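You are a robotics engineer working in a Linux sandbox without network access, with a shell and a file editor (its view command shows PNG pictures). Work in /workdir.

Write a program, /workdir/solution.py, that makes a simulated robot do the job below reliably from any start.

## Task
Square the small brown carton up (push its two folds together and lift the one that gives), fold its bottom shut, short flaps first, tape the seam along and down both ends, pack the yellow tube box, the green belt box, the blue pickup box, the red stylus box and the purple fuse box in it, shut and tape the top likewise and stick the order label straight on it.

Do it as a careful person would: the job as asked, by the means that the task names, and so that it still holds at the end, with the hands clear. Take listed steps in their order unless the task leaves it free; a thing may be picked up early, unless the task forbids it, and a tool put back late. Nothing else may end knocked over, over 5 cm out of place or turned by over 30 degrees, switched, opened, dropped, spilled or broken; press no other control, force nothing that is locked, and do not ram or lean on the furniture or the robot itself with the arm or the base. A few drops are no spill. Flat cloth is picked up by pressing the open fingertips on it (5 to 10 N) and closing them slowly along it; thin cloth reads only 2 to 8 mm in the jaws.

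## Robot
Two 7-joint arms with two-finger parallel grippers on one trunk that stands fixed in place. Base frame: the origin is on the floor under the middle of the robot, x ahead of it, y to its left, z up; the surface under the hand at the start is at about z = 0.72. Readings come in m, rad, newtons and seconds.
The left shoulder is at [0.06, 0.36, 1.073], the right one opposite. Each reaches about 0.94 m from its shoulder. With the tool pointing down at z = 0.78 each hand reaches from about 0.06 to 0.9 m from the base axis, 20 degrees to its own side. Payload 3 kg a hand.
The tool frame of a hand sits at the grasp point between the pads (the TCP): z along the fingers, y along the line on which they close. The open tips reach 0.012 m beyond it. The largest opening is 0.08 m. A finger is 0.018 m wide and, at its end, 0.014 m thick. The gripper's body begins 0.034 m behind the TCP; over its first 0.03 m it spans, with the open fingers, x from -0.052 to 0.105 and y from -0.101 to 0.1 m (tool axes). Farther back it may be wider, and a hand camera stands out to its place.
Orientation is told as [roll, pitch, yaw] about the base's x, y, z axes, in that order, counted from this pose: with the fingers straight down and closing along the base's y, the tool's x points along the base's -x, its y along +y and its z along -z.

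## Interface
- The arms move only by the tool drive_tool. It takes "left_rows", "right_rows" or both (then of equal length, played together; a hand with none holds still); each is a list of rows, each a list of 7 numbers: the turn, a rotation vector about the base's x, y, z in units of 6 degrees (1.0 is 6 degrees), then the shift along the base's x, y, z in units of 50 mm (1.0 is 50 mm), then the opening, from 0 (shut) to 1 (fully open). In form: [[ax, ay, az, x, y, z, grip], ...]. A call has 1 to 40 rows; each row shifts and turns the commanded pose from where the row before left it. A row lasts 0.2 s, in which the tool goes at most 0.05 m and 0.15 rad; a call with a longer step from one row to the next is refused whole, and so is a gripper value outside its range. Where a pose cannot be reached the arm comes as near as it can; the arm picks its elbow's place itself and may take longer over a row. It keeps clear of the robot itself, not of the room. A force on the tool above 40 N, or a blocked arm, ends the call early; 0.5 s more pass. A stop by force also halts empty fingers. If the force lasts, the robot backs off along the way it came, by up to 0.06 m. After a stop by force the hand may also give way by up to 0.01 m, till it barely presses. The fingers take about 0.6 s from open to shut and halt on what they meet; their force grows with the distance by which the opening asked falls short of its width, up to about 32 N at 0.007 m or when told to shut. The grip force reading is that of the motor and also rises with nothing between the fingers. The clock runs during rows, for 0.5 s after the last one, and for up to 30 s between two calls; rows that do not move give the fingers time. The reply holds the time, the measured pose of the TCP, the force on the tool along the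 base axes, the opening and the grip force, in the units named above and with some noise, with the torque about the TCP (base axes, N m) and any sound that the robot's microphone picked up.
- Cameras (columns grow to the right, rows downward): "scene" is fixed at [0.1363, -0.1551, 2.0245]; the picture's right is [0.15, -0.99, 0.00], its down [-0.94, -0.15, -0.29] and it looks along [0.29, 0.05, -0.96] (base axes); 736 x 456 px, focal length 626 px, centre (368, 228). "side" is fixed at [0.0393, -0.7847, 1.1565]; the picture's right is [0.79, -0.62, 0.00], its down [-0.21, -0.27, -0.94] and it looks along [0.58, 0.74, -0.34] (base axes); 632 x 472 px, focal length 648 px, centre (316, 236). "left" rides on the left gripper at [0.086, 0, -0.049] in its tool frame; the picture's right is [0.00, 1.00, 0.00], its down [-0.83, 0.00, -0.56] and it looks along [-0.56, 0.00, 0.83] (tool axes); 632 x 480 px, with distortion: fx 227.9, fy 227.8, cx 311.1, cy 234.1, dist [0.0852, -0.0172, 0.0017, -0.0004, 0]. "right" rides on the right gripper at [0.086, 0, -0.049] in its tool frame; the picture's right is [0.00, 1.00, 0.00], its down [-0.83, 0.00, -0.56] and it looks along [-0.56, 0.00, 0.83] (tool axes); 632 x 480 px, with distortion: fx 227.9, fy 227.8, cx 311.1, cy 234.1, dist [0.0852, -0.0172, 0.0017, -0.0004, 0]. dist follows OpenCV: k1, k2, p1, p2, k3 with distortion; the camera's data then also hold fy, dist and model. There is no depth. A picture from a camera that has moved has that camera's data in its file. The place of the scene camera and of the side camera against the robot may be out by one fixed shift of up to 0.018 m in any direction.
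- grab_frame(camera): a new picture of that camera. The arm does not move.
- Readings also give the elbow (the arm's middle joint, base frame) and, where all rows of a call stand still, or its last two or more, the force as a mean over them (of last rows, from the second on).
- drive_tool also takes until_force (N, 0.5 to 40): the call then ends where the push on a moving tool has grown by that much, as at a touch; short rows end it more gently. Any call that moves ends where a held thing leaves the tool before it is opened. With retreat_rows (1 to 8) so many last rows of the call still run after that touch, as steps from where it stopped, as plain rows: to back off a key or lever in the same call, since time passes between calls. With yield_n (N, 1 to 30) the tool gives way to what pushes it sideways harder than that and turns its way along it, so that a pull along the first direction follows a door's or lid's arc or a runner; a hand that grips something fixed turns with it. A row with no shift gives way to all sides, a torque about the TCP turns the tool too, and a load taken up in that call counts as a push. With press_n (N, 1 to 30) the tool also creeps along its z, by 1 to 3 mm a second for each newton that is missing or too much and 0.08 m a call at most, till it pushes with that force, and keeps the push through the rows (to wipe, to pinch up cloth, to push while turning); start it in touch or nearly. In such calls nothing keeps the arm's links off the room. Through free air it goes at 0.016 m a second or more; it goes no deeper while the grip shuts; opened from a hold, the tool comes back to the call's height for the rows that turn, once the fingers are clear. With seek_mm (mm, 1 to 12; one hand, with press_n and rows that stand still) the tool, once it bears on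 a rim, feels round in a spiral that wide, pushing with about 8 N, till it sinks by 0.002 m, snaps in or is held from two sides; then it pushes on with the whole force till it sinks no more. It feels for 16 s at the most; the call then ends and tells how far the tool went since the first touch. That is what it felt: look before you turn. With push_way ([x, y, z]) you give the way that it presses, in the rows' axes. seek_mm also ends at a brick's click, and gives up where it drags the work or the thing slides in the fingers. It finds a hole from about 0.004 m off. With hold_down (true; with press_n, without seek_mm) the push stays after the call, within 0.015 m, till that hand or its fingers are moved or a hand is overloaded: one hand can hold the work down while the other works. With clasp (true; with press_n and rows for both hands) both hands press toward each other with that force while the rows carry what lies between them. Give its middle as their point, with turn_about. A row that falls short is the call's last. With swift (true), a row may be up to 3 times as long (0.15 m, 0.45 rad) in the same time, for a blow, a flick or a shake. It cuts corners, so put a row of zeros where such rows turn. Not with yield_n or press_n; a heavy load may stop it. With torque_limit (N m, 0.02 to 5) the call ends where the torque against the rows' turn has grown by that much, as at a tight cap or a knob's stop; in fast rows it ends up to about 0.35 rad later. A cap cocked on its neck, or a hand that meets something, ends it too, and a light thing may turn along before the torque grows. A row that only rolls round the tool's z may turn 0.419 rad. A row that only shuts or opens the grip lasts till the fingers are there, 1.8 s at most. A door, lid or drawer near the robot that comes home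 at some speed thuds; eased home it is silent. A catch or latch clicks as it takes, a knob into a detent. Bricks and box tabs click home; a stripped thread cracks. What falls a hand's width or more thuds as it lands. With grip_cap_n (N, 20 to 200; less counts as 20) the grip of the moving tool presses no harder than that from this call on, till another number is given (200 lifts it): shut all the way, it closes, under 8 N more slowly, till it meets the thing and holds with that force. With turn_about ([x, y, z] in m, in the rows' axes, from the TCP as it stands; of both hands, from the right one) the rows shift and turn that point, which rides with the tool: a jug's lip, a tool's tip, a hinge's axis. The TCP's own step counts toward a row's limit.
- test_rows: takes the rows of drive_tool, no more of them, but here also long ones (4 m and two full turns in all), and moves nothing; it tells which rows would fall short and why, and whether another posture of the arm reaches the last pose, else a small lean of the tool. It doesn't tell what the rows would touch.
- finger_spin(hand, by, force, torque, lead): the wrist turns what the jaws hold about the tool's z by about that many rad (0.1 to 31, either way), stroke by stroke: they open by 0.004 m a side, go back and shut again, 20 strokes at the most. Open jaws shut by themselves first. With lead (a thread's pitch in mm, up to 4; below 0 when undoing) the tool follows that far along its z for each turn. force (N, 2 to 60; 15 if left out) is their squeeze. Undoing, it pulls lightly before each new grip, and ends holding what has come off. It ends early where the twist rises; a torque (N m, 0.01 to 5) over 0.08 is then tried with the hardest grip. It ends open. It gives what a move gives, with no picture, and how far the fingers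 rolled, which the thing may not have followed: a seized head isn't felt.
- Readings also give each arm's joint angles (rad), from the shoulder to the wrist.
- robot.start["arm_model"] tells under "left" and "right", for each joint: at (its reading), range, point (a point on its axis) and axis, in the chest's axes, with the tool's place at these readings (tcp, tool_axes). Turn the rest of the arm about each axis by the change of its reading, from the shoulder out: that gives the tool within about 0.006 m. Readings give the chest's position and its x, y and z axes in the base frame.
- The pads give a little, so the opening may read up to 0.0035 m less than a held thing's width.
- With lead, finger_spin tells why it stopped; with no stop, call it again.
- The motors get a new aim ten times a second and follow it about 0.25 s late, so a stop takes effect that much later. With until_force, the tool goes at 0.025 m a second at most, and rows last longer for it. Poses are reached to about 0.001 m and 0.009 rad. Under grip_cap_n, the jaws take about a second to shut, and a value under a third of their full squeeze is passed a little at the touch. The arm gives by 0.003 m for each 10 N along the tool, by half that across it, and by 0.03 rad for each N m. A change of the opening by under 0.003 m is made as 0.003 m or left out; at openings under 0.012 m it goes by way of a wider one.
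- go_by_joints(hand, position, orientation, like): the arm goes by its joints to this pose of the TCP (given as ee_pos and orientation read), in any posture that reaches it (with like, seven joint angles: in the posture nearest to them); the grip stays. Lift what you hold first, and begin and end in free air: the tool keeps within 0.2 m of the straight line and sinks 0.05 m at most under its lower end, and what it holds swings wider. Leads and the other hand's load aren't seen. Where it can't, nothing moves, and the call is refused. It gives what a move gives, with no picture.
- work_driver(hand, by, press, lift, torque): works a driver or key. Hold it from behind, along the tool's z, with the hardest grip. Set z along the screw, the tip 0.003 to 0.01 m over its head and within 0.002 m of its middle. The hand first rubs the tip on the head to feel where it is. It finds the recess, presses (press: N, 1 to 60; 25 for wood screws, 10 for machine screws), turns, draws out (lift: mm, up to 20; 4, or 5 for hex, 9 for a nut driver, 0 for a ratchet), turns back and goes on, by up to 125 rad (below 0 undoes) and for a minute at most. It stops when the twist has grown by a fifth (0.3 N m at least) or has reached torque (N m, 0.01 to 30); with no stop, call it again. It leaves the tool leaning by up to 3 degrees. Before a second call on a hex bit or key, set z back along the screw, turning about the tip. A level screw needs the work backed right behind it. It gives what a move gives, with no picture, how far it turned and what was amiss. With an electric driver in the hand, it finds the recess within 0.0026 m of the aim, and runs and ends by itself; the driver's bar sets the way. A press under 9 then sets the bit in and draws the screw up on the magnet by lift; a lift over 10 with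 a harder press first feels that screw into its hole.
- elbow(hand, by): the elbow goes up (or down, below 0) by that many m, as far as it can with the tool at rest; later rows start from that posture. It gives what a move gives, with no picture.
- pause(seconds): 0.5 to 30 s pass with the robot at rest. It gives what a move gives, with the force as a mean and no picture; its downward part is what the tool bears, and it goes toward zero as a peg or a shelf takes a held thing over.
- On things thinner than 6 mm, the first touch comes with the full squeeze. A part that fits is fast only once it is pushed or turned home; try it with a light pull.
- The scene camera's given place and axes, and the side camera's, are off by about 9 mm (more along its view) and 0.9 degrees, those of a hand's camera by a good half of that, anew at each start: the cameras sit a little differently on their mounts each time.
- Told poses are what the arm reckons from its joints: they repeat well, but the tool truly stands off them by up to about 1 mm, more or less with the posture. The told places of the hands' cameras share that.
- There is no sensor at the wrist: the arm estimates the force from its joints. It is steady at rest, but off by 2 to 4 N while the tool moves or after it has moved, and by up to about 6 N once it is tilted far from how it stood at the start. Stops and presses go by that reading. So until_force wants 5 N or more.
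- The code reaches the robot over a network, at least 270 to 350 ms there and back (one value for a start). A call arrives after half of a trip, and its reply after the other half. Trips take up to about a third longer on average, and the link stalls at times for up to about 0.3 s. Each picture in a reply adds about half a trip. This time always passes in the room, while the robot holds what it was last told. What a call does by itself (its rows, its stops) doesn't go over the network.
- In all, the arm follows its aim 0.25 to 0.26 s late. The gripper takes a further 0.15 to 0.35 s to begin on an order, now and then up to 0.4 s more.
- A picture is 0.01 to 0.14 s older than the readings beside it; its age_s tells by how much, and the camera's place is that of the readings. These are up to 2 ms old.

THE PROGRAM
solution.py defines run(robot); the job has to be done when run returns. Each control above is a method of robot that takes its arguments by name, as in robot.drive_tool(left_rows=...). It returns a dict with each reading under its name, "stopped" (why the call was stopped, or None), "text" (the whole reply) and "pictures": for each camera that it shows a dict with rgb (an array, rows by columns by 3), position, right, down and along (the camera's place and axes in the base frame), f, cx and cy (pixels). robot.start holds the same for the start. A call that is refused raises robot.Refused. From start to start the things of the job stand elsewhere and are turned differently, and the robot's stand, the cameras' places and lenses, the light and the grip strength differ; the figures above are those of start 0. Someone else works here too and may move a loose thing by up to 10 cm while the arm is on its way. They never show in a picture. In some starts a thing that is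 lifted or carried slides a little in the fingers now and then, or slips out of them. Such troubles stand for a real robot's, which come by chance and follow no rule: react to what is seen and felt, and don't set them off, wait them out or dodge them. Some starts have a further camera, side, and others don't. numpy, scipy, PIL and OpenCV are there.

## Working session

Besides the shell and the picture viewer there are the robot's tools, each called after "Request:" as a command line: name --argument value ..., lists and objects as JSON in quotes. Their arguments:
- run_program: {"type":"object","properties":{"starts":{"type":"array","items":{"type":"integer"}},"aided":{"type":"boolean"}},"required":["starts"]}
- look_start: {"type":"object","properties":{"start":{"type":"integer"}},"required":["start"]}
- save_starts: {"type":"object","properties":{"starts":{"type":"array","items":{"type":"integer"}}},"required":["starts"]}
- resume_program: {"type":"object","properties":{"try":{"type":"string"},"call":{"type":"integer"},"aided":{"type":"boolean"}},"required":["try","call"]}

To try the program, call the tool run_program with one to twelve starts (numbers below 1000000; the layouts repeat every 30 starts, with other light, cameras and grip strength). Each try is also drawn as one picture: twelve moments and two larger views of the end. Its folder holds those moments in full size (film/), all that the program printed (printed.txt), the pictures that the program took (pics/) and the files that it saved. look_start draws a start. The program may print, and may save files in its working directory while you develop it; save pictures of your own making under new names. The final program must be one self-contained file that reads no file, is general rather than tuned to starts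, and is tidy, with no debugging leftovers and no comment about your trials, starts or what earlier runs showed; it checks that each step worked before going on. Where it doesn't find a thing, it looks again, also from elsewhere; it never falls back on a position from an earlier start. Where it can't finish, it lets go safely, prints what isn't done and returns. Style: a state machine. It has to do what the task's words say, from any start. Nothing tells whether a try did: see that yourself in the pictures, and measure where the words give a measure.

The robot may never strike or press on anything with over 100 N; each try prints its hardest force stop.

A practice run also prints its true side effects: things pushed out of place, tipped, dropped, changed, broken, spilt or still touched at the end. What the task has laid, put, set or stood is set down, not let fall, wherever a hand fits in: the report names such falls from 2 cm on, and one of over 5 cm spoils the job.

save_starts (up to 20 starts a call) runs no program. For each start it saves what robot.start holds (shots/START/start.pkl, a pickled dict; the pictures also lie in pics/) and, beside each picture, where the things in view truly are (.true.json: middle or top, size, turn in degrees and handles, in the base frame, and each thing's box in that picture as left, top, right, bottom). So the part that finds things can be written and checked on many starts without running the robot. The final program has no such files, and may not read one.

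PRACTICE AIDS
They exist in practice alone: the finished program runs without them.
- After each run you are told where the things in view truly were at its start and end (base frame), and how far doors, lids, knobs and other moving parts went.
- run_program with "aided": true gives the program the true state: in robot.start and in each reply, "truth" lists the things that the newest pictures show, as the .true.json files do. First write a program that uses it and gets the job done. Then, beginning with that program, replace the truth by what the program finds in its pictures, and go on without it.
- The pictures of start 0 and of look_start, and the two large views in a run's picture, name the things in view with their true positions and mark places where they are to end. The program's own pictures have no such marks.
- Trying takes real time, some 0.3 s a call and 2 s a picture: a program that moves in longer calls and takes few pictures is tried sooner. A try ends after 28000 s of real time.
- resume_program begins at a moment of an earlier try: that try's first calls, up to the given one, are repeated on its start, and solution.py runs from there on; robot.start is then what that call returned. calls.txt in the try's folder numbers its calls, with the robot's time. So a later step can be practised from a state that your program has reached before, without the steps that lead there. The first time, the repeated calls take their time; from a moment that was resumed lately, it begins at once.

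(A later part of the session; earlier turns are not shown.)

```bash
cd /workdir; head -c 25000 src/60_job.py
```

```text
# ----------------------------------------------------------------------------------------- job

SQUARE_UP, FOLD_BOTTOM, TAPE_BOTTOM, PACK, FOLD_TOP, TAPE_TOP, STOW_GUN, STICK_LABEL = STEPS = (
    "square the carton up", "fold its bottom shut", "tape its bottom", "pack the boxes",
    "fold its top shut", "tape its top", "put the tape gun back", "stick the label on")
TRIES = {"assess": 60, "pack": 18, "clear": 6, "square": 6, "fold_short": 7, "fold_long": 7,
         "pin": 8, "inspect_flaps": 12, "tape": 9, "inspect_tape": 9, "stow_gun": 5}
OTHER_TRIES = 4


class Job:
    """The state machine: each state is a method that returns the name of the next one."""

    def __init__(self, robot):
        self.arms = Arms(robot)
        self.eyes = Eyes(self.arms)
        self.board = self.carton = None
        self.boxes = dict.fromkeys(ITEMS)   # those still to be packed, as last seen
        self.done = set()
        self.strips = Counter()     # of tape, by the carton's posture
        self.inspected = set()      # the postures in which taping is over
        self.gun_home = None        # where the tape gun first lay
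        self.gun_slide = None       # how far it has slid in the right hand, while that holds it
        self.box_origin = None      # where the left hand took the box that it holds
        self.visits = Counter()

    def run(self, state):
        while state != "finished":
            self.visits[state] += 1
            if self.visits[state] > TRIES.get(state, OTHER_TRIES):
                print(f"Giving up: '{state}' did not succeed.")
                break
            try:
                state = getattr(self, state)()
            except Trouble as trouble:
                print(f"In '{state}': {trouble}")
                self.withdraw()
                state = "assess" if self.carton else "survey"
        missing = [step for step in STEPS if step not in self.done]
        if missing:
            self.withdraw()
            print("Not done: " + "; ".join(missing) + ".")
        else:
            print("The carton is packed, taped and labelled.")

    # Looking

    def survey(self):
        """Find the board, calibrate the hand cameras on it, and find the carton and the boxes."""
        arms, eyes = self.arms, self.eyes
        elsewhere = vec(0.04, 0, 0.03) * (self.visits["survey"] - 1)
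        arms.travel(*(Pose(vec(0.44, y, 1.06) + elsewhere, downward(-X), OPEN) for y in (0.14, -0.32)))
        views = eyes.look(*HANDS)
        board = eyes.find_board(views)
        if board is None:
            raise Trouble("the board is not in sight")
        middle = Carton("lying", *board.point(-0.02, 0.04, 0)[:2], 0, 88)
        arms.travel(lookout(middle, 1), lookout(middle, -1))
        views += eyes.look(*HANDS)
        arms.travel(Pose(board.point(-0.06, 0.25, 0.24), downward(-X), OPEN),
                    Pose(board.point(-0.09, -0.19, 0.25), downward(-X), OPEN))
        views += eyes.look(*HANDS)
        views, self.board, self.carton = eyes.calibrate(views, board)
        for name in ITEMS:
            self.boxes[name] = eyes.find_box(views, name, self.board)
        return self.next_step()

    def assess(self):
        """Look at the carton from both sides and choose what to do with it."""
        sealed = TAPE_TOP in self.done
        for distance, up in ((0.15, 0.0), (0.22, 0.06), (0.14, 0.14)):
            self.arms.travel(*(lookout(self.carton, side, distance) + Z * up for side in (1, -1)))
            carton = self.eyes.find_carton(self.eyes.look(*HANDS), self.carton, self.board, sealed)
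            if carton:
                self.carton = carton
                return self.next_step()
        raise Trouble("the carton is not in sight")

    def see_carton(self, views, flaps_known=False):
        """Measure the carton again in the middle of a step."""
        carton = self.eyes.find_carton(views, self.carton, self.board, flaps_known)
        if carton is None or carton.posture != self.carton.posture:
            raise Trouble("the carton does not stand as it should")
        self.carton = carton

    def next_step(self):
        carton = self.carton
        short, long = carton.flaps[:2], carton.flaps[2:]
        if carton.posture == "lying":
            if self.crowded():
                return "clear"
            if abs(carton.skew) > 14:
                return "square"
            self.done.add(SQUARE_UP)
            return "stand"
        if carton.posture == "on end":
            return "set_upright"
        upright = carton.posture == "upright"
        if min(long) > FOLDED:
            self.done.add(FOLD_TOP if upright else FOLD_BOTTOM)
            if carton.posture not in self.inspected:
                return "inspect_tape"
            if STOW_GUN not in self.done and self.visits["stow_gun"] < (5 if upright else 2):
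                return "stow_gun"
            return "label" if upright else "tip_over"
        if upright and self.boxes:
            return "pack" if max(long) < -60 else "clear" if self.crowded() else "spread"
        if min(long) > 27:
            return "pin"
        return "fold_short" if min(short) < 50 else "fold_long"

    def withdraw(self):
        """Set down what the hands hold, let go and take both hands up."""
        raising = (functools.partial(self.raise_hand, hand) for hand in HANDS)
        for attempt in (self.return_gun, self.return_box, self.lower_loads, *raising):
            try:
                attempt()
            except Trouble as trouble:
                print(f"While withdrawing: {trouble}")
        self.gun_slide = self.box_origin = None
        self.arms.settle(*HANDS)

    def lower_loads(self):
        for hand in filter(self.arms.holds, HANDS):
            low = self.arms.aim[hand].at_height(BOARD_TOP + 0.02)
            self.arms.move(**{hand: [low.but(speed=GENTLE)]}, until_force=6)

    def raise_hand(self, hand):
        pose = self.arms.aim[hand].but(opening=min(OPEN, self.arms.width(hand) + 0.01))
        clear = pose + Z * 0.05 if pose.R[2, 2] < -0.85 else pose.back(0.05)
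        rising = [clear.but(speed=SLOW), clear.at_height(1.06)] if pose.p[2] < 1.0 else []
        self.arms.move(**{hand: [pose.but(wait=0.2)] + rising}, grip_cap_n=FULL_GRIP)

    # Erecting

    def workplace(self, posture):
        """The carton at the place on the board where both arms get at it best."""
        x, y = self.board.p[:2]
        if posture == "upright":        # a low carton has to be farther from the leaflet
            ahead = np.interp(x, [0.46, 0.51], [-0.062, -0.055])
            best = np.interp(x, [0.46, 0.51, 0.66], [-0.01, 0.03, -0.04])
        else:
            ahead = np.interp(x, [0.46, 0.51, 0.61], [-0.015, -0.022, -0.055])
            best = np.interp(x, [0.51, 0.66], [0.03, -0.04])
        left = np.clip(best - y, 0.02, 0.08)
        x, y, _ = self.board.point(ahead, left, 0)
        return Carton(posture, x, y, np.interp(x, [0.405, 0.44, 0.555, 0.605], [124, 121, 99, 89]))

    def square(self):
        left, right = squaring_paths(self.carton)
        self.arms.move(left[:3], right[:3])
        self.arms.move(left[3:], right[3:])
        shift = self.carton.left * WIDTH * (0.245 - sincos(self.carton.skew)[0] / 2)
        self.carton = replace(self.carton, x=self.carton.x + shift[0], y=self.carton.y + shift[1],
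                              skew=5.0)
        return "assess"

    def pinch(self, path, hand="left"):
        """Follow a path with one hand and shut it on a flap."""
        self.arms.move(**{hand: path + [path[-1].but(opening=SHUT, wait=0.4)]})
        if not 0.0015 < self.arms.width(hand) < 0.006:
            raise Trouble("the flap is not between the fingers")

    def stand(self):
        """Take the lying carton by its upper bottom flap and stand it on its head."""
        carton, goal = self.carton, self.workplace("inverted")
        goal.yaw += 4       # folding the short flaps turns it back
        start, R = carton.middle, carton.R
        s, c = sincos(carton.skew)
        grasp = Pose(start + R @ vec(WIDTH / 2 * c + CARD / 2, -WIDTH / 2 * s, HEIGHT / 2 + 0.048),
                     frame(-R[:, 2], R[:, 1]), 0.048)
        over = Pose(grasp.p + vec(-0.07, 0, 0.1), rot(R[:, 1], 45) @ grasp.R, 0.048)
        self.arms.move([Pose(over.p + vec(0.05, 0.1, 0.06), downward(-X), 0.048)],
                       [lookout(goal, -1, 0.3)])
        self.arms.unwind("left", over + Z * 0.03, ELBOW_AHEAD)
        self.pinch([grasp.back(0.05), grasp.but(speed=0.08)])

        def held(pitch, share, z, **how):
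            Q = rot(Z, (goal.yaw - carton.yaw) * share) @ rot(R[:, 1], pitch)
            place = start + (goal.middle - start) * min(1, pitch / 90)
            return carried(grasp, start, vec(place[0], place[1], z), Q, **how)

        low = goal.middle[2]
        down = held(90, 1, low, speed=GENTLE)
        self.arms.move([held(0, 0, start[2] + 0.04, speed=SLOW), held(20, 0.05, 0.88),
                        held(45, 0.15, 0.89), held(70, 0.3, 0.88), held(90, 0.45, 0.868),
                        held(90, 1, 0.865), held(90, 1, low + 0.012, speed=SLOW), down,
                        down.but(opening=0.032, wait=0.2), (down + Z * 0.07).but(speed=0.15)])
        self.carton = replace(goal, skew=carton.skew)
        return "assess"

    def tip_over(self):
        """Tilt the taped carton away, pinch the flap that rises, and lay the carton on its end."""
        arms, carton, tilt = self.arms, self.carton, 27
        left, near = carton.left, carton.near
        foot = vec(carton.x, carton.y, BOARD_TOP)
        edge, Q = foot - near * 0.099, rot(left, tilt)

        def pressing(angle, press, **how):
            point = edge + rot(left, angle) @ (near * 0.028 - left * 0.01 + Z * (0.157 - press))
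            return tip(point, downward(-near), 0.048, x=-FINGER_EDGE, **how)

        grasp = Pose(edge + Q @ near * 0.196 + left * LONG_HINGE - near * 0.028 - Z * 0.011,
                     frame(-near, Z), 0.032)
        over = Pose(grasp.p + near * 0.06 + Z * 0.15, rot(left, 45) @ grasp.R, 0.032)
        arms.move([Pose(over.p + Z * 0.07 + left * 0.05, downward(azimuth(carton.yaw - 45))), over,
                   grasp.back(0.08) + Z * 0.03, grasp.back(0.08)],
                  [None, pressing(0, -0.12) - left * 0.1, pressing(0, -0.06)])
        arms.move(right=[pressing(0, -0.012, speed=0.08, wait=0.2)])
        arms.settle("right")
        arms.move(right=[pressing(0, 0.004, speed=GENTLE, wait=0.2)])
        arms.move(right=[pressing(angle, 0.004, speed=0.06) for angle in (3, 6, 10, 15, 20, 24, tilt)])
        self.pinch([grasp.back(0.04).but(speed=0.15), grasp.but(speed=0.06)])
        goal = self.workplace("on end")
        start = edge + Q @ (foot + Z * 0.0785 - edge)
        end = goal.middle

        def held(angle, place, **how):
            share = (angle - tilt) / (90 - tilt)
            R = rot(Z, wrap(goal.yaw - carton.yaw) * share) @ rot(left, angle - tilt)
            return carried(grasp, start, place, R, **how)

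        down = held(90, end, speed=GENTLE)
        arms.move([None, None, held(tilt, start + Z * 0.02), held(60, end + Z * 0.055),
                   held(90, end + Z * 0.03), held(90, end + Z * 0.012), down,
                   down.but(opening=0.032, wait=0.2), down.back(0.06).but(speed=0.15)],
                  [pressing(tilt, 0) + Z * 0.05 - left * 0.02, lookout(carton, -1, 0.3)])
        x, y, _ = end - goal.near * 0.0335
        self.carton = replace(goal, x=x, y=y, skew=-carton.skew)
        return "set_upright"

    def set_upright(self):
        """Pinch a top flap of the carton that lies on its end and stand it on its bottom."""
        carton, goal = self.carton, self.workplace("upright")
        left, near = carton.left, carton.near
        start, end = carton.middle + near * 0.0335, goal.middle + Z * 0.0335
        grasp = Pose(start + near * 0.063 + left * LONG_HINGE + Z * 0.019,
                     rot(left, 10) @ frame(-near, Z), 0.048)

        def held(angle, place, **how):
            R = rot(Z, wrap(goal.yaw - carton.yaw) * angle / 90) @ rot(left, angle)
            return carried(grasp, start, place, R, **how)

        self.pinch([carried(grasp.back(0.065), start, start + Z * 0.06, rot(left, 20),
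                            opening=0.048), grasp.back(0.055), grasp.but(speed=0.08)])
        down = held(90, end, speed=GENTLE)
        self.arms.move([held(0, start + Z * 0.04), held(45, (start + end) / 2 + Z * 0.063),
                        held(90, end + Z * 0.055), held(90, end + Z * 0.012), down,
                        down.but(opening=0.024, wait=0.2), down.back(0.1).but(speed=0.15)])
        self.carton = replace(goal, skew=carton.skew)
        return "assess"

    # Flaps

    def fold_short(self):
        carton = self.carton
        peak, hold = (106, 3.0) if carton.posture == "upright" else (120, 1.0)
        side = 1 if carton.y > -0.1 or carton.x < 0.54 else -1
        worker, other = HANDS[::side]
        self.arms.move(**{other: [lookout(carton, -side, 0.28)]})
        for end, angle in ((-1, carton.flaps[1]), (1, carton.flaps[0])):
            if angle < 50:
                self.arms.move(**{worker: short_flap_path(carton, side, end, peak, hold)})
        self.carton = replace(carton, flaps=(62, 62) + carton.flaps[2:])
        return "assess"

    def fold_long(self):
        """Fold the long flaps over the short ones, one hand always holding down what is shut."""
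        arms, carton = self.arms, self.carton
        left, upright = carton.left, carton.posture == "upright"
        if upright:
            rising = sweeping_path(carton, -1, 58, lambda angle: np.interp(
                angle, [-70, -20, 30], [0.05, 0, -0.048]))
            shutting = [long_flap_push(carton, -1, angle, -0.048, 0.052) for angle in (72, 86)]
            shutting.append(long_flap_push(carton, -1, 90, -0.048, 0.052, -0.004, GENTLE))
            pinning = [seam_pin(carton, -25, 0.06) + left * 0.02, seam_pin(carton, -25, 0.04),
                       seam_pin(carton, -25, 0.004, speed=SLOW)]
            pinning += [seam_pin(carton, angle, speed=SLOW) for angle in (0, 20, 40, 60, 75, 87)]
            pinning.append(seam_pin(carton, 90, -0.007, speed=GENTLE))
        else:
            rising = dragging_path(carton, -1, 60)
            shutting = [long_flap_drag(carton, -1, angle) for angle in (75, 88)]
            pinning = dragging_path(carton, 1, 90) + [long_flap_drag(carton, 1, 90, 0.0065, GENTLE)]
        hold = tip(carton.point(0.029, 0, 0.001 - SHORT_DROP), downward(left, 12), OPEN,
                   x=FINGER_EDGE, speed=0.08)
        arms.move([(hold + Z * 0.1).but(speed=FAST), (hold + Z * 0.04).but(speed=0.15), hold], rising)
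        arms.move([(hold + Z * 0.04 + left * 0.005).but(speed=FAST),
                   (hold + Z * 0.1 + left * 0.05).but(speed=FAST)], [None, None] + shutting)
        if upright:     # the left flap lies too far out for the pin to get behind it
            arms.move(sweeping_path(carton, 1, 60, lambda angle: -0.03)
                      + [long_flap_push(carton, 1, 30, -0.03, gap=0.02, speed=FAST)])
            arms.travel(Pose(carton.point(0.14, 0.04, 0.14), downward(azimuth(carton.yaw + 45), 5)),
                        elbow_swing=math.pi)
        arms.move(pinning)
        lifted = (shutting[-1] + Z * 0.03 - left * 0.01).but(speed=SLOW)
        arms.move(right=[lifted, (lifted + Z * 0.09 - left * 0.12).but(speed=FAST)])
        self.carton = replace(carton, flaps=ALL_SHUT)
        return "inspect_flaps"

    def pin(self):
        """Hold the long flaps down again, a finger on each, after they were let go."""
        carton, held_by_tape = self.carton, min(self.carton.flaps[2:]) > FOLDED
        self.arms.move(right=[lookout(carton, -1, 0.3)])
        self.arms.move([straddling(carton, 30, 0.07), straddling(carton, 30, 0.012, speed=SLOW)]
                       + [straddling(carton, angle, speed=0.03) for angle in (30, 44, 55, 65, 75, 85)]
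                       + [straddling(carton, 90, -0.007, speed=GENTLE)])
        self.carton = replace(carton, flaps=ALL_SHUT)
        return "tape" if held_by_tape else "inspect_flaps"

    def inspect_flaps(self):
        """See from two places that the left hand holds both long flaps shut."""
        views = []
        for distance in (0.2, 0.3):
            self.arms.move(right=[lookout(self.carton, -1, distance)])
            self.arms.settle("right")
            views += self.eyes.look("right")
        self.see_carton(views)
        if min(self.carton.flaps[2:]) < FOLDED:
            raise Trouble("the long flaps are not shut")
        self.done.add(FOLD_TOP if self.carton.posture == "upright" else FOLD_BOTTOM)
        return "tape"

    def spread(self):
        carton = self.carton
        self.arms.move(spreading_path(carton, 1), spreading_path(carton, -1))
        self.carton = replace(carton, flaps=carton.flaps[:2] + (-85, -85))
        return "assess"

    def raise_flaps(self):
        """Sweep the spread flaps up again, to get at a box that has come to lie under one."""
        carton, (s, c) = self.carton, sincos(self.carton.flaps[0])
        for side in (1, -1):
            worker, holder = HANDS[::side]
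            hold = Pose(carton.point(-0.03 * side, SHORT_HINGE - 0.055 * s, 0.055 * c - SHORT_DROP),
                        downward(azimuth(carton.yaw - carton.skew) * -side), 0.04)
            self.pinch([hold + Z * 0.1, hold.but(speed=0.08)], holder)
            path = sweeping_path(carton, side, 28, lambda angle: -0.03 if side > 0 else 0.04)
            self.arms.move(**{worker: path + [path[-1].but(wait=3.0), path[-1].back(0.15)]})
            self.arms.move(**{holder: [hold.but(wait=0.2), hold + Z * 0.06, lookout(carton, -side)]})
        self.carton = replace(carton, flaps=carton.flaps[:2] + (0, 0))
        return "assess"

    # Tape

    def search_gun(self):
        """Look for the gun, from one place after another."""
        for x, y, z in ((-0.03, -0.3, 0.22), (-0.1, -0.22, 0.27), (0.02, -0.22, 0.27),
                        (-0.1, -0.4, 0.27)):
            self.arms.travel(right=Pose(self.board.point(x, y, z), downward(-X), OPEN))
            gun = self.eyes.find_gun(self.eyes.look("right"), self.board)
            if gun:
                self.gun_home = self.gun_home or gun
                return gun
        raise Trouble("the tape gun is not in sight")

    def drag_gun(self, gun):
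        """Slide the gun back to its place with the fingertips on its hub."""
        start, end = (tip(place.point(*HUB), place.R @ downward(-X), 0.04)
                      for place in (gun, self.gun_home))
        self.arms.move(right=[self.arms.aim["right"] + Z * 0.03, start + Z * 0.07, start + Z * 0.01,
                              (start - Z * 0.004).but(speed=GENTLE),
                              (end - Z * 0.004).but(speed=0.04), end + Z * 0.1])

    def take_gun(self):
        """Grip the handle with a finger against the roll, which braces the gun in the hand."""
        arms = self.arms
        self.done.discard(STOW_GUN)
        for _ in range(3):
            gun = self.search_gun()
            behind = gun_grasp(gun) + gun.R[:, 0] * 0.008
            arms.move(right=[behind + Z * 0.1, behind + Z * 0.057])
            if not arms.move(right=[behind.but(speed=GENTLE)], until_force=8):
                break
            self.drag_gun(gun)
        else:
            raise Trouble("there is no room for the fingers at the gun's handle")
        grasp = gun_grasp(gun) - gun.R[:, 0] * 0.001
        arms.move(right=[grasp.but(speed=GENTLE), grasp.but(opening=SHUT, wait=0.4)])
        if abs(arms.width("right") - 0.022) > 0.004:
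            raise Trouble("the gun's handle is not between the fingers")
        self.gun_slide = np.zeros(3)
        lifting = gun_lifting(gun)
        arms.move(right=lifting + [lifting[-1].at_height(1.0) + X * 0.02, self.gun_beside()])

    def gun_beside(self):
        pose = gun_pose(self.carton, 0, 0, 0.05, 90, FAST) - self.carton.left * 0.22
        return pose.at_height(max(1.0, pose.p[2]))

    def return_gun(self):
        """Lay the gun back in its place, if the right hand has it."""
        arms = self.arms
        if self.gun_slide is None or not arms.holds("right"):
            return
        home = replace(self.gun_home, p=self.gun_home.point(self.gun_slide[0], 0, 0.001))
        now, beside = arms.aim["right"], self.gun_beside()
        steep, *lowering = gun_lifting(home)[::-1]
        down = gun_grasp(home)
        path = [steep.at_height(1.0).but(speed=FAST) + X * 0.02]
        if (now.p - beside.p) @ self.carton.left > 0.05:
            path = [now.at_height(beside.p[2] + 0.03).but(speed=SLOW), beside] + path
        laying = [steep + Z * 0.012, steep.but(speed=GENTLE), *lowering,
                  down.but(opening=SHUT, speed=GENTLE, wait=0.2), down, down + Z * 0.2]
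        with suppress(OutOfReach):
            arms.move(right=path)
        if not arms.reaches("right", laying):
            arms.unwind("right", path[-1])
        arms.move(right=laying)
        self.gun_slide = None
        arms.travel(right=Pose(home.p + vec(-0.04, 0.04, 0.28), downward(-X)))

    def stow_gun(self):
        """Make sure that the gun lies in its place."""
        gun, home = self.search_gun(), self.gun_home
        off = np.linalg.norm(gun.p - home.p)
        if off < 0.02 and np.linalg.norm(rotvec(gun.R @ home.R.T)) < 0.2:
            self.done.add(STOW_GUN)
        else:
            self.take_gun()
            self.return_gun()
        return self.next_step()

    def tape(self):
        """Run the gun up the far end, along the seam and down the near end, and cut the tape.

        On the near end the roller's push pries the jaws apart, so the grip sets how hard it can
        be: hard enough to lay tape, but not to shove the carton. A weak grip gets better leverage
        from a flatter handle, and a strong one is eased.
        """
        arms, carton = self.arms, self.carton

        def at(*place, **how):
            return gun_pose(carton, self.gun_slide, *place, **how)

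        for leeway in (0.003, 0.003, 0.01, 0.01):
            self.take_gun()
            arms.lift_elbow("right", 1.25)      # keeps the wrist off the leaflet
            arms.move(right=[at(-0.135, 0.04, 97, speed=FAST, wait=0.2)])
            slide = self.eyes.find_gun_slide()
            if slide is not None and slide[0] < leeway and abs(slide[2]) < 2 * leeway:
                self.gun_slide = slide
                arms.hold_down(15)
                arms.move(right=[at(-0.127, -0.03, 97, speed=0.12), at(-0.12, -0.064, 97, speed=SLOW),
                                 at(0.008 - END_WALL, -0.064, 97, speed=0.03),
                                 at(0.026 - END_WALL, -0.006, 97, speed=0.06), at(-0.105, 0.018, 97)])
                if "rip" in arms.heard:
                    break
            self.return_gun()
        else:
            raise Trouble("the tape does not catch")
        arms.move(right=[at(-0.088, 0.018, 88), at(-0.085, 0.009, 87, speed=GENTLE),
                         at(-0.05, 0.009, 86)])
        pin = arms.aim["left"].but(opening=OPEN)
        arms.move([pin + Z * 0.05])
        arms.settle("left")
        arms.move([pin + Z * 0.07 + carton.left * 0.14, side_pin(carton, 0.05) + carton.left * 0.04,
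                   None, side_pin(carton, 0.01, speed=SLOW), side_pin(carton, -0.005, speed=GENTLE)],
                  [None, None, at(0.04, 0.0085, 85, speed=SLOW)])
        arms.hold_down(24)
        arms.move(right=[at(0.097, 0.008, 82), at(0.112, 0.009, 72), at(0.124, 0.006, 52, speed=SLOW),
                         at(0.122, -0.003, 30, speed=SLOW, wait=0.2)])
        grip = arms.reading["right_grasp_force"]
        speed = np.interp(grip, [24, TAPING_GRIP], [0.14, 0.07])
        for slope in (*range(round(np.interp(grip, [22, TAPING_GRIP], [18, 30])), 29, 3), 30):
            stroke = [at(0.122, -0.003, slope), at(END_WALL - 0.006, -0.004, slope, speed=0.03),
                      at(END_WALL - 0.012 - slope * 0.0004, -0.052, slope, speed=speed, wait=0.2)]
            if slope == 30 or arms.reaches("right", stroke):
                break
        arms.move(right=stroke + [at(0.112, -0.048, 40), at(0.122, -0.05, 55)],
                  grip_cap_n=TAPING_GRIP)
        self.strips[carton.posture] += 1
        arms.move(right=[at(0.16, -0.035, 55, speed=0.15), at(0.16, 0.1, 80, speed=0.15)],
                  grip_cap_n=FULL_GRIP)
        arms.move([side_pin(carton, 0.06) + carton.left * 0.03], [None, self.gun_beside()])
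        arms.travel(lookout(carton, 1, 0.2))
        self.return_gun()
        return "inspect_tape"

    def inspect_tape(self):
        """Look at the seam and at both ends."""
        carton = self.carton
        poses = []
        for side in (1, -1):
            way = unit(carton.left * 0.6 - carton.near) * side
            poses.append(Pose(carton.point(0, 0, 0.14) + 
```

```bash
cd /workdir; tail -c +25001 src/60_job.py
```

```text
way * 0.15, downward(way), OPEN))
        self.arms.travel(*poses)
        views = self.eyes.look(*HANDS)
        self.see_carton(views)
        self.arms.travel(lookout(carton, 1), lookout(carton, -1))
        if min(self.carton.flaps[2:]) > FOLDED:
            if self.eyes.taped(views, replace(self.carton, flaps=ALL_SHUT)):
                self.done.add(TAPE_TOP if carton.posture == "upright" else TAPE_BOTTOM)
            elif self.strips[carton.posture] < 3:
                print("The tape is not complete; laying another strip.")
                return "pin"
            self.inspected.add(carton.posture)
        return self.next_step()

    # Boxes

    def obstacles(self, but, carton=None):
        others = [box for name, box in self.boxes.items() if box and name != but]
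        return furniture(self.board) + (carton or self.carton).panels() + others

    def in_the_way(self, box):
        """Whether a box lies where the carton or the hands around it have to go."""
        edge = max(0.235, self.workplace("upright").y - self.board.p[1] + 0.15)
        return ((box.corners() - self.board.p) @ self.board.R[:, 1]).min() < edge

    def crowded(self):
        """Whether a box that is still to be packed is in the way, or may be."""
        return any(box is None or self.in_the_way(box) for box in self.boxes.values())

    def search_box(self, name):
        """Look over the board, from one place after another, till a box is found."""
        for x, y in ((-0.06, 0.28), (0.05, 0.4), (-0.16, 0.4), (0.0, 0.1), (-0.12, -0.05)):
            self.arms.travel(Pose(self.board.point(x, y, 0.3), downward(-X), OPEN))
            box = self.eyes.find_box(self.eyes.look("left"), name, self.board)
            if box:
                self.boxes[name] = box
                return box
        raise Trouble(f"the {name} is not in sight")

    def hover(self, name, grips):
        """Go above a box with the best of some grips that the arm can take, and look at it again.

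        Returns that grip, or None if there is none.
        """
        views = []
        for _ in range(3):
            box = self.boxes[name] or self.search_box(name)
            for grip in ranked(grips(box), box, self.obstacles(name))[:12]:
                pose = grip.pose(box)
                above = pose.back(0.09)
                path = [above.at_height(max(above.p[2], 0.95)), above]
                if self.arms.reaches("left", path + [pose]):
                    break
            else:
                return None
            self.arms.move(path)
            self.arms.settle("left")
            views = views[-1:] + self.eyes.look("left")
            seen = self.eyes.find_box(views, name, self.board, box)
            self.boxes[name] = seen
            if (seen and np.abs(seen.corners() - box.corners()).max() < 0.012
                    and clearance(grip.pose(seen), self.obstacles(name)) > 0):
                return grip
            self.arms.move(path[:1])
        raise Trouble(f"the {name} is not where it was seen")

    def pick(self, name, grip):
        """Take the box under the left hand and lift it."""
        arms, box = self.arms, self.boxes[name]
        pose = grip.pose(box)
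        arms.move([pose.back(0.03)])
        self.boxes[name] = None
        if arms.move([pose.but(speed=GENTLE)], until_force=8):
            raise Trouble(f"the fingers met something at the {name}")
        arms.move([pose.but(opening=SHUT, wait=0.4)], grip_cap_n=LIGHT_GRIP)
        if abs(arms.width("left") - grip.width(box)) > 0.006:
            raise Trouble(f"the {name} is not between the fingers")
        self.box_origin = Pose(pose.p, pose.R)
        arms.move([(self.box_origin + Z * 0.03).but(speed=SLOW), self.box_origin.at_height(0.93)])

    def put(self, pose):
        """Set the box in the left hand down, and rise from it."""
        arms = self.arms
        arms.move([(pose + Z * 0.02).but(speed=0.15)])
        arms.move([pose.but(speed=GENTLE)], until_force=7)
        self.box_origin = None
        free = arms.aim["left"].but(opening=arms.width("left") + 0.01)
        arms.move([free.but(wait=0.2), free.back(0.03).but(speed=SLOW),
                   free.back(0.03).at_height(0.96)], grip_cap_n=FULL_GRIP)

    def return_box(self):
        """Set the box in the left hand down where it was taken, if there is one."""
        if self.box_origin and self.arms.holds("left"):
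            self.arms.move([self.arms.aim["left"].at_height(0.94), self.box_origin.at_height(0.94)])
            self.put(self.box_origin)

    def parking(self, name, box, grip):
        """Free places beside the work for a held box, as it would lie there, the best first."""
        later = replace(self.workplace("upright"), flaps=(0, 0, -80, -80))
        obstacles = self.obstacles(name) + later.panels()
        level, item = replace(grip, roll=0.0, yaw=0.0), ITEMS[name]
        places = []
        for x, y, yaw in itertools.product(np.linspace(-0.11, 0.115, 6), (0.3, 0.34, 0.46, 0.52),
                                           (0, -90, 180)):
            floor = self.board.point(x, y, 0 if y < BOARD_SIZE[1] / 2 else TABLE_TOP - BOARD_TOP)
            spot = resting(floor, rot(Z, yaw - 90 * grip.quarter_turns + 180) @ turn(grip.lean),
                           box.size)
            gap = min(block.distance(spot.p) for block in obstacles[2:]) - max(box.size) / 2
            if gap < 0.012 or self.in_the_way(spot):
                continue
            cost = effort(level.pose(spot), obstacles)
            later_grips = packing_grips(spot, item) if item.lies_flat(box) else [level]
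            if cost is not None and ranked(later_grips, spot, obstacles):
                places.append((cost + np.linalg.norm(spot.p - box.p) - min(gap, 0.035) * 40, spot))
        return [(spot, level.pose(spot)) for _, spot in sorted(places, key=FIRST)]

    def shift_box(self, name, grip):
        """Move the box under the hand to a place where it is out of the way and easy to take."""
        if grip is None:
            raise Trouble(f"there is no way to take the {name}")
        taking = grip.pose(self.boxes[name])
        for spot, pose in self.parking(name, self.boxes[name], grip):
            if self.arms.reaches("left", [taking, taking.at_height(0.93), pose.at_height(0.93), pose]):
                break
        else:
            raise Trouble(f"there is no free place for the {name}")
        self.pick(name, grip)
        pose = (pose + Z * 0.001).but(opening=None)
        self.arms.move([pose.at_height(0.93)])
        self.put(pose)
        self.boxes[name] = None if any(grip.lean) else spot

    def clear(self):
        """Move the boxes out of the space that the work needs."""
        self.arms.move(right=[lookout(self.carton, -1, 0.3).but(R=downward(-X))])
        for name, box in list(self.boxes.items()):
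            if self.in_the_way(box or self.search_box(name)):
                self.shift_box(name, self.hover(name, moving_grips))
        return "assess"

    def pack(self):
        """Put the next box in its place in the carton."""
        arms = self.arms
        name = next(iter(self.boxes))
        item = ITEMS[name]
        if np.linalg.norm(arms.aim["right"].p - lookout(self.carton, -1, 0.25).p) > 0.03:
            arms.move(right=[lookout(self.carton, -1, 0.25)])
        if self.boxes[name] is None and self.lies_inside(name):     # it slipped into the carton
            return self.count_packed(name)
        grip = self.hover(name, lambda box: (
            packing_grips if item.lies_flat(box) else turning_grips)(box, item))
        if grip is None or any(grip.lean):
            grip = grip or self.hover(name, moving_grips)
            if grip is None and self.in_the_way(self.boxes[name]):
                return "raise_flaps"
            self.shift_box(name, grip)
            return "pack"

        def place(carton):
            reach = packing_reach(item)
            z = BOARD_TOP + 2 * CARD + item.base + item.size[2] + 0.001 - grip.depth + FINGER_TIP
            pose = Pose(carton.point(item.left, reach), downward(carton.near * -np.sign(reach)))
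            return pose.at_height(max(z, carton.rim - 0.031))

        self.pick(name, grip)
        arms.move([place(self.carton).at_height(0.94)])
        arms.settle("left")
        self.see_carton(self.eyes.look(*HANDS), flaps_known=True)
        self.put(place(self.carton))
        arms.settle("left")
        if not (self.eyes.shows_inside(self.eyes.look("left"), self.carton, name)
                or self.lies_inside(name)):
            raise Trouble(f"the {name} is not in the carton")
        return self.count_packed(name)

    def lies_inside(self, name):
        """Look into the carton for a box, from the near end and from the side."""
        for way in (self.carton.near, self.carton.left):
            self.arms.travel(Pose(self.carton.point(0, 0, 0.16) - way * 0.05, downward(way), OPEN))
            if self.eyes.shows_inside(self.eyes.look("left"), self.carton, name):
                return True
        return False

    def count_packed(self, name):
        del self.boxes[name]
        if self.boxes:
            return "pack"
        self.done.add(PACK)
        return "assess"

    # Label

    def label(self):
        """Lay the label beside the seam with the right hand, and pin its free end with the left."""
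        arms, carton = self.arms, self.carton
        left, near = carton.left, carton.near
        for x, z, camera_side in ((-0.02, 0.24, -Y), (0.03, 0.2, -X)):
            arms.travel(right=Pose(self.board.point(x, -0.208, z), downward(camera_side), OPEN))
            label = self.eyes.find_label(self.eyes.look("right"), self.board)
            if label:
                break
        else:
            return "press_label"        # it has left the feeder, so it may lie on the carton
        middle, way = carton.point(0.036, 0, 0.002), azimuth(min(carton.yaw - 45, 72))
        pin = tip(middle - near * 0.028, downward(way, 35), SHUT, x=FINGER_EDGE)
        arms.travel(pin + way * 0.12 + Z * 0.12, elbow_swing=1.0)
        grasp = tip(label.point(-0.033, 0, 0.001), label.R @ rot(Y, 50) @ frame(X, -Y), 0.032)
        shut = grasp.but(opening=SHUT, speed=0.01)
        arms.move(right=[grasp.back(0.06) + Z * 0.05, grasp.back(0.03).but(speed=SLOW),
                         grasp.but(speed=0.05, wait=0.2)])
        arms.move(right=[(shut + vec(x, 0, z)).but(wait=0.4) for x, z in (   # glue lets go slowly
            (0, 0), (0.005, 0.01), (0.0055, 0.013), (0.006, 0.016), (0.007, 0.019), (0.008, 0.026))])
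        s, c = sincos(50)
        R = frame(-near * c - Z * s, -left)

        def laying(angle, up=0.0, **how):
            sine, cosine = sincos(angle)
            return tip(middle - near * 0.045 + 0.06 * (near * cosine + Z * sine)
                       + 0.019 * (near * c + Z * s) + Z * up, R, **how)

        arms.move([None, None, None, pin + way * 0.07 + Z * 0.07],
                  [(shut + vec(0.01, 0, 0.035)).but(speed=0.06),
                   (shut + vec(-0.05, 0, 0.12)).but(speed=0.15), laying(55, 0.05), laying(55, 0.008)])
        laid = laying(2, speed=0.06, wait=0.2)
        arms.move([None] * 5 + [(pin + way * 0.005 + Z * 0.012).but(speed=SLOW, wait=0.2),
                                (pin - Z * 0.004).but(speed=GENTLE, wait=0.2)],
                  [laying(angle, speed=0.06) for angle in (55, 40, 25, 12)] + [laid])
        free = laid.but(opening=0.01, speed=0.02, wait=0.4)
        arms.move(right=[free] + [free + near * d + Z * 0.002 for d in (0.006, 0.012, 0.025)]
                  + [(free + near * 0.04 + Z * 0.02).but(speed=0.06, wait=0),
                     (free + near * 0.04 + Z * 0.15 - left * 0.2).but(speed=FAST, wait=0)])
        arms.move([(pin + Z * 0.025).but(speed=SLOW), pin + Z * 0.08])
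        return "press_label"

    def see_label(self):
        """The label where it lies on the carton."""
        for distance, up in ((0.15, 0.0), (0.13, 0.05), (0.2, 0.0)):
            self.arms.travel(*(lookout(self.carton, side, distance) + Z * up for side in (1, -1)))
            views = self.eyes.look(*HANDS)
            self.see_carton(views, flaps_known=True)
            label = self.eyes.find_laid_label(views, self.carton)
            if label:
                return label
        raise Trouble("the label is not on the carton")

    def press_label(self):
        """Press the label on at three spots along its middle."""
        label, path = self.see_label(), []
        for along in (-0.03, 0.0, 0.03):
            press = tip(label.point(along, 0, -0.001), downward(self.carton.left), SHUT)
            path += [press + Z * 0.02, (press + Z * 0.008).but(speed=SLOW),
                     (press - Z * 0.003).but(speed=0.012, wait=0.4),
                     (press + Z * 0.02).but(speed=SLOW)]
        self.arms.move(right=[lookout(self.carton, -1, 0.25)])
        self.arms.move([path[0] + Z * 0.04, *path, path[-1] + Z * 0.08])
        return "inspect_label"

    def inspect_label(self):
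        if abs(wrap(bearing(self.see_label().R[:, 0]) - self.carton.yaw, 90)) < 8:
            self.done.add(STICK_LABEL)
        return "finished"


def run(robot):
    Job(robot).run("survey")
```

View /workdir/v/a.png

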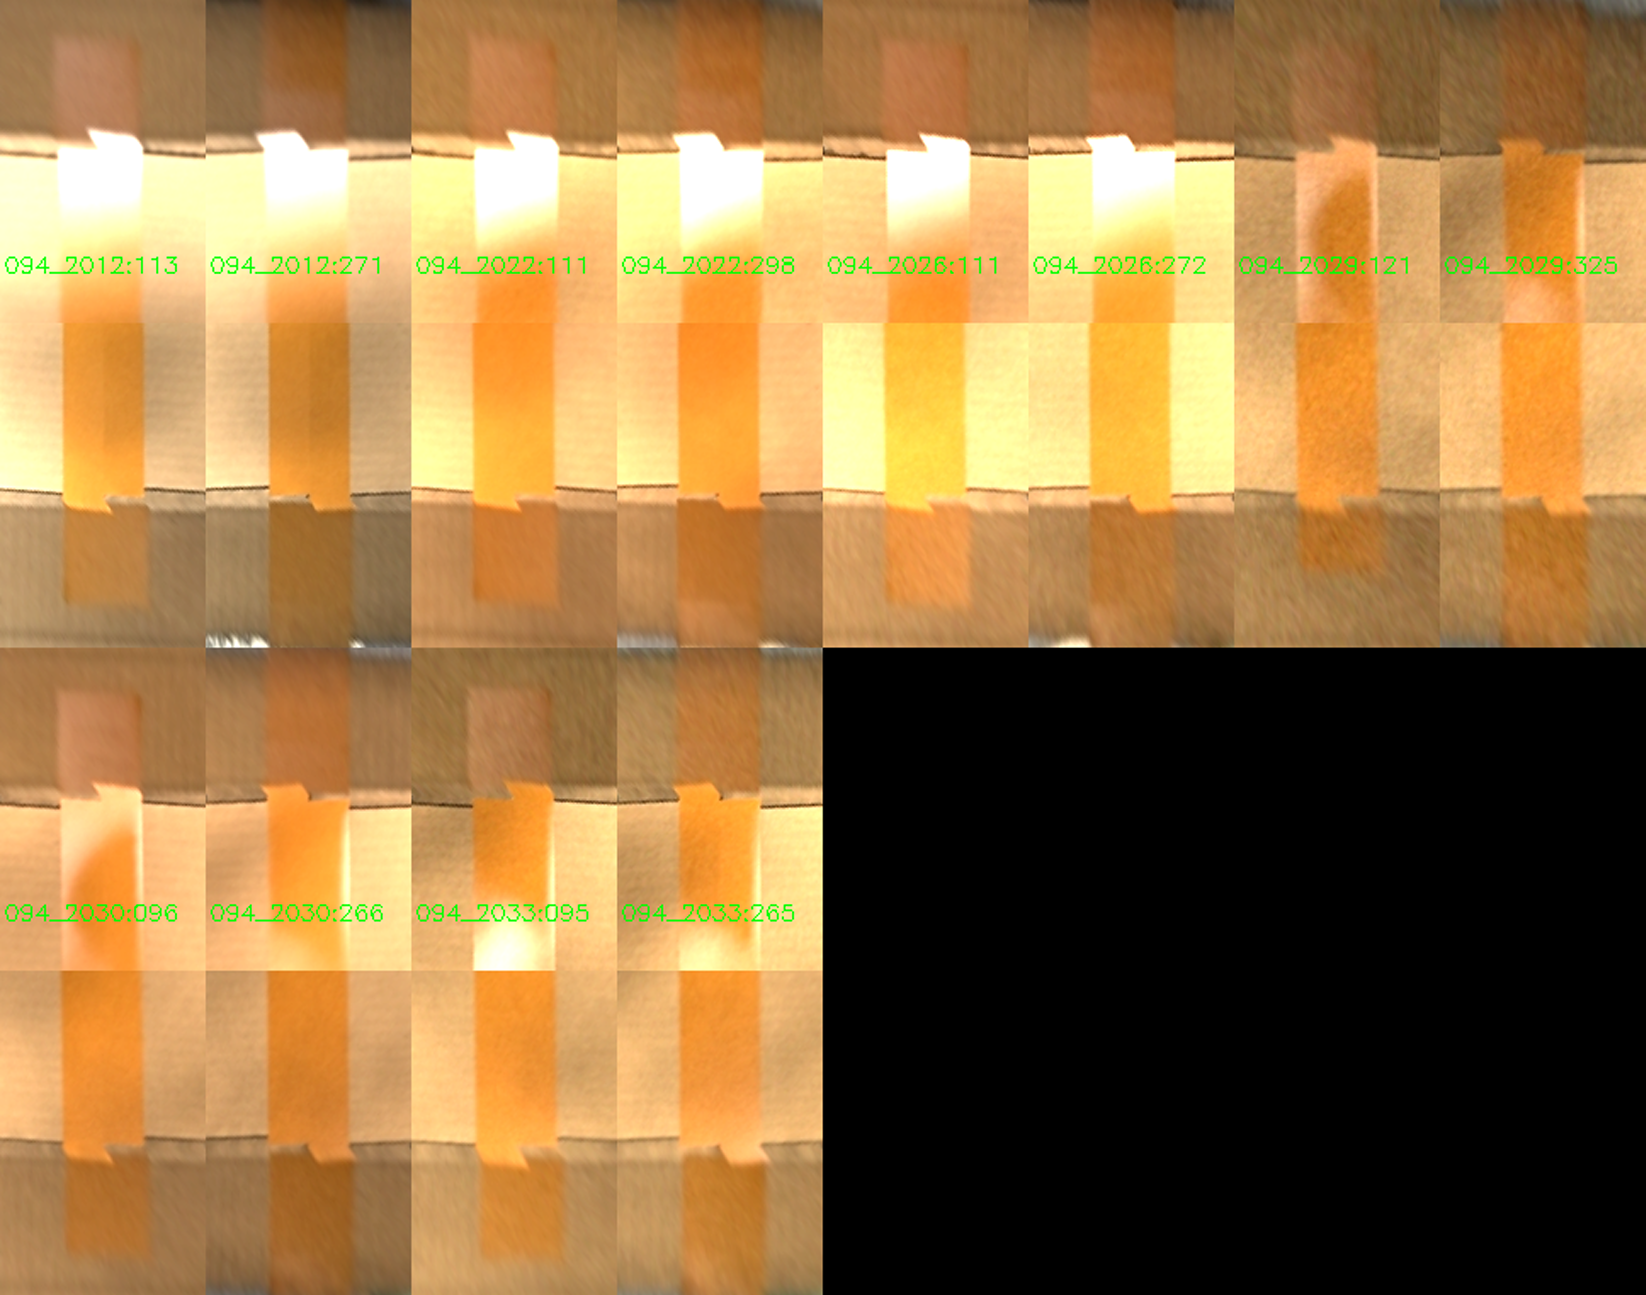

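```bash
cd /workdir; grep -n -B6 -A14 'Trouble\|trouble\|not between' runs/094_start2022/log.txt | cut -c1-200 | head -60
```

```text
187-  #112 t337 drive l[0.731,0.3012,0.796]F[0,2,0]w0.052  C[0.567,-0.055,0.775]y-169t90 btf-82 bw93 ftf-82 lbf90 ltf0 lw87
188-  #112 ~ le[0.4,-0.5,1.0][0.2,-0.1,0.1] G0
189-  #113 t340 drive l[0.7309,0.3013,0.7659]F[-1,0,0]w0.052  C[0.567,-0.055,0.775]y-169t90 btf-82 bw93 ftf-82 lbf90 ltf0 lw87
190-  #113 ~ le[0.3,-0.4,0.9][0.2,-0.0,0.1] G0
191-  #114 t343 drive l[0.731,0.3014,0.766]F[-1,0,0]w0.0  C[0.567,-0.055,0.775]y-169t90 btf-82 bw93 ftf-82 lbf90 ltf0 lw87
192-  #114 ~ le[0.4,-0.3,1.0][0.2,-0.0,0.1] G0
193:  TROUBLE the yellow tube box is not between the fingers
194-  #115 t346 drive l[0.7308,0.3017,1.0607]F[0,2,0]w0.0099  C[0.567,-0.055,0.775]y-169t90 btf-82 fbf90 ftf-82 ltf0 rtf0 rw87
195-  #115 ~ le[0.2,0.0,0.7][0.2,-0.0,0.1] G0
196-  #116 t348 drive r[0.5967,-0.233,1.0203]F[1,-3,-1]w0.0799  C[0.567,-0.055,0.775]y-169t90 btf-82 fbf90 ftf-82 ltf0 rtf0 rw87
197-  #116 ~ re[0.1,-0.2,0.3][-0.1,-0.1,-0.1] G0
198-[20] assess t=348 upright 0.550 0.013 y100.8 s-3 [  2   0 -84 -83]
199-  #117 t350 drive l[0.5217,0.1603,1.0194]F[-1,1,1]w0.0796 r[0.5779,-0.1345,1.0201]F[2,-2,0]w0.0799  C[0.567,-0.055,0.775]y-169t90 btf-82 bw93 ftf-82 ltf0 lw87 rtf0 rw87
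200-  #117 ~ le[-0.1,0.1,-0.6][0.1,-0.1,0.1] re[-0.0,0.0,0.1][0.0,0.1,-0.3] G0
201-  see find_carton [0.79] 1s ('upright', 'upright', [-0.5, 0.5], [-0.3, -0.0], [2, 0, -84, -83], [0, 0, -82, -82])
202-[21] pack t=350 upright 0.550 0.013 y100.7 s-3 [  2   0 -84 -83]
203-  #120 t353 drive r[0.5974,-0.2336,1.0204]F[1,-2,-2]w0.0799  C[0.567,-0.055,0.775]y-169t90 btf-82 bw93 ftf-82 ltf0 lw87 rtf0
204-  #120 ~ re[0.9,-0.5,0.4][0.2,-0.2,0.0] G0
205-  #121 t356 drive l[0.5986,0.0221,0.9788]F[0,2,0]w0.0796  C[0.567,-0.055,0.775]y-169t90 btf-82 bw93 fbf90 ftf-82 lbf90 ltf0 lw87 rtf0
206-  #121 ~ le[-0.5,0.3,0.8][0.0,-0.2,0.0] G0
207-  see shows_inside [] 0s False
```

```bash
cd /workdir; ls; ls v | head -50; grep -n 'tape t=' runs/094_start2029/log.txt; awk '/\] tape t=/{c++} c==1' runs/094_start2029/log.txt | grep -v ' ~ ' | cut -c1-190 | head -40
```

```text
__pycache__
build.sh
cal
dev
k
pics
runs
shots
solution.py
src
src_064
src_069
src_076
src_081
src_088
src_090
src_092
start0
tools
v
a.png
b.png
96:[11] tape t=178 inverted 0.479 0.035 y112.2 s2 [90 90 90 90]
145:[12] inspect_tape t=263 inverted 0.479 0.035 y112.2 s2 [90 90 90 90]
386:[32] tape t=583 upright 0.457 0.030 y119.9 s-3 [90 90 90 90]
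453:[33] inspect_tape t=709 upright 0.457 0.030 y119.9 s-3 [90 90 90 90]
[11] tape t=178 inverted 0.479 0.035 y112.2 s2 [90 90 90 90]
  #62 t183 drive r[0.4793,-0.3487,0.9496]F[0,-1,-1]w0.08  C[0.503,-0.031,0.841]y22t90 bbf90 bw93 fbf90 ftf1 lbf90 ltf0 lw87 rbf90
  #63 t188 go_by r[0.4787,-0.3494,0.9497]F[0,0,-2]w0.08  C[0.503,-0.031,0.841]y22t90 bbf90 bw93 fbf90 ftf1 lbf90 ltf0 lw87 rbf90
  see find_gun [0.96, 0.96] 0s ([539.1, -369.1, 774.0], [0.0, -0.0, -0.0])
  #65 t190 drive r[0.5471,-0.37,0.8271]F[2,-1,1]w0.0441  C[0.503,-0.031,0.841]y22t90 bbf90 bw93 fbf90 lbf90 ltf0 lw87 rbf90
  #66 t194 drive r[0.5473,-0.3693,0.7697]F[1,-1,1]w0.0441  C[0.503,-0.031,0.841]y22t90 bbf90 bw93 fbf90 lbf90 lw87 rbf90
  #67 t197 drive r[0.5388,-0.3701,0.7703]F[2,0,2]w0.0228  C[0.503,-0.031,0.841]y22t90 bbf90 bw93 fbf90 lbf90 lw87 rbf90
  #68 t204 drive r[0.5988,-0.1661,1.1068]F[1,-1,-4]w0.022  C[0.503,-0.031,0.841]y22t90 bbf90 bw93 fbf90 lbf90 ltf0 lw87 rbf90
  #69 t205 elbow r[0.5988,-0.1658,1.1066]F[3,0,-3]w0.022  C[0.503,-0.031,0.841]y22t90 bbf90 bw93 fbf90 lbf90 ltf0 lw87 rbf90
  #70 t208 drive r[0.6587,0.0967,1.0907]F[1,-1,-4]w0.022  C[0.503,-0.031,0.841]y22t90 bbf90 bw93 fbf90 lbf90 ltf0 lw87 rbf90
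  see find_gun_sli [1.0] 0s [0.8, -0.0, 1.0]
  #72 t210 drive l[0.4173,0.01,0.8996]F[-2,-1,14]w0.0  C[0.503,-0.032,0.841]y22t90 bbf90 bw93 fbf90 lbf90 ltf0 lw87 rbf90
  #73 t214 drive r[0.6312,0.0847,1.0695]F[2,-1,-4]w0.022  heard: rip C[0.503,-0.032,0.841]y22t90 bbf90 bw93 fbf90 lbf90 ltf0 lw87 rbf90
  #74 t218 drive r[0.5503,0.0518,1.072]F[3,2,6]w0.022  heard: rip C[0.503,-0.032,0.841]y22t90 bbf90 bw93 fbf90 lbf90 ltf0 lw87 rbf90
  #75 t219 drive l[0.4168,0.012,0.943]F[1,-2,-1]w0.08  C[0.503,-0.032,0.841]y22t90 bbf90 bw93 fbf90 lbf90 ltf0 lw87 rbf90
  #76 t225 drive l[0.4586,0.0849,0.9009]F[-3,1,16]w0.08 r[0.4643,0.0165,1.0721]F[3,1,7]w0.022  heard: rip C[0.503,-0.032,0.841]y22t90 bbf90 btf0 bw93 fbf90 lbf90 lw87 rbf90
  #77 t227 drive l[0.4586,0.0846,0.9007]F[-3,1,26]w0.08  C[0.503,-0.032,0.841]y22t90 bbf90 btf0 bw93 fbf90 lbf90 lw87 rbf90
  #78 t232 drive r[0.248,-0.0693,0.9983]F[2,0,-4]w0.022  heard: rip C[0.503,-0.032,0.841]y22t90 bbf90 btf0 bw93 fbf90 lbf90 lw87 rbf90
  #79 test: right hand would fall short: row 4 (row 4: joint 4, 7 at its end (1 is at the shoulder); short by 0.01 m and 0.052 rad; another posture of the arm rea
  #80 test: right hand would fall short: row 3 (row 3: joint 4, 7 at its end (1 is at the shoulder); short by 0.004 m and 0.017 rad; another posture of the arm re
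  #82 t238 drive r[0.3041,-0.0465,0.9962]F[1,0,-4]w0.0251  heard: rip C[0.503,-0.032,0.841]y22t90 bbf90 btf0 bw93 fbf90 lbf90 lw87 rbf90
  #83 t240 drive r[0.3385,-0.0341,1.161]F[1,0,-5]w0.022  heard: snap C[0.503,-0.032,0.841]y22t90 bbf90 btf0 bw93 fbf90 lbf90 lw87 rbf90
  #84 t243 drive l[0.4472,0.1126,0.9591]F[-2,-1,-2]w0.08 r[0.5982,-0.1658,1.1063]F[1,0,-3]w0.022  C[0.503,-0.032,0.841]y22t90 bbf90 btf0 bw93 fbf90 lbf90 lw87 rbf90
  #85 t245 drive l[0.4024,0.2204,1.085]F[-1,-1,0]w0.08  C[0.503,-0.032,0.841]y22t90 bbf90 btf0 bw93 fbf90 lbf90 lw87 rbf90
  #86 t247 go_by l[0.4042,0.2206,1.0876]F[-2,0,1]w0.08  C[0.503,-0.032,0.841]y22t90 bbf90 btf0 bw93 fbf90 lbf90 lw87 rbf90
  #87 t252 drive r[0.5604,-0.3692,1.0004]F[2,0,-4]w0.022  C[0.503,-0.032,0.841]y22t90 bbf90 bw93 fbf90 lbf90 lw87 rbf90
  #89 t259 drive r[0.5397,-0.3699,0.9692]F[0,-2,-2]w0.0441  C[0.503,-0.032,0.841]y22t90 bbf90 bw93 fbf90 lbf90 lw87 rbf90
  #90 t260 drive r[0.4999,-0.3299,1.0541]F[2,-1,-1]w0.0441  C[0.503,-0.032,0.841]y22t90 bbf90 bw93 fbf90 lbf90 lw87 rbf90
  #91 t263 go_by r[0.4998,-0.329,1.055]F[2,1,0]w0.0441  C[0.503,-0.032,0.841]y22t90 bbf90 bw93 fbf90 lbf90 lw87 rbf90
[12] inspect_tape t=263 inverted 0.479 0.035 y112.2 s2 [90 90 90 90]
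  #92 t266 drive l[0.5682,0.1562,1.0258]F[-3,-1,1]w0.08 r[0.3887,-0.0853,1.0245]F[-1,0,0]w0.08  C[0.503,-0.032,0.841]y22t90 bbf90 bw93 fbf90 lbf90 ltf0 lw87 rbf90 rtf0
  #93 t271 go_by l[0.569,0.1557,1.0258]F[0,0,-1]w0.08  C[0.503,-0.032,0.841]y22t90 bbf90 bw93 fbf90 lbf90 ltf0 lw87 rbf90 rtf0
  see find_carton [0.73] 1s ('inverted', 'inverted', [0.2, 0.4], [0.8, 1.8], [90, 90, 90, 90], [90, 90, 90, 90])
  #96 t276 drive l[0.4231,0.1737,1.0872]F[-1,0,1]w0.08 r[0.5366,-0.1037,1.088]F[1,1,-1]w0.08  C[0.503,-0.032,0.841]y22t90 bbf90 btf0 bw93 fbf90 lbf90 lw87 rbf90 rw87
  #97 t282 go_by l[0.4225,0.1742,1.0883]F[-1,0,3]w0.08  C[0.503,-0.032,0.841]y22t90 bbf90 bw93 fbf90 ftf1 lbf90 lw87 rbf90 rw87
  see taped [0.5, 0.46, 0.4, 0.32, 0.09, 0.09, 0.09, 0.08, 0.28, 0.27, 0.28, 0.26] 0s True
[13] stow_gun t=282 inverted 0.481 0.034 y112.8 s5 [90 90 90 90]
  #98 t285 drive r[0.4778,-0.3501,0.9508]F[0,0,0]w0.08  C[0.503,-0.032,0.841]y22t90 bbf90 bw93 fbf90 lbf90 lw87 rbf90
  see find_gun [0.96, 0.96] 0s ([537.7, -367.6, 774.0], [0.0, -0.0, 0.1])
[14] tip_over t=285 inverted 0.481 0.034 y112.8 s5 [90 90 90 90]
```

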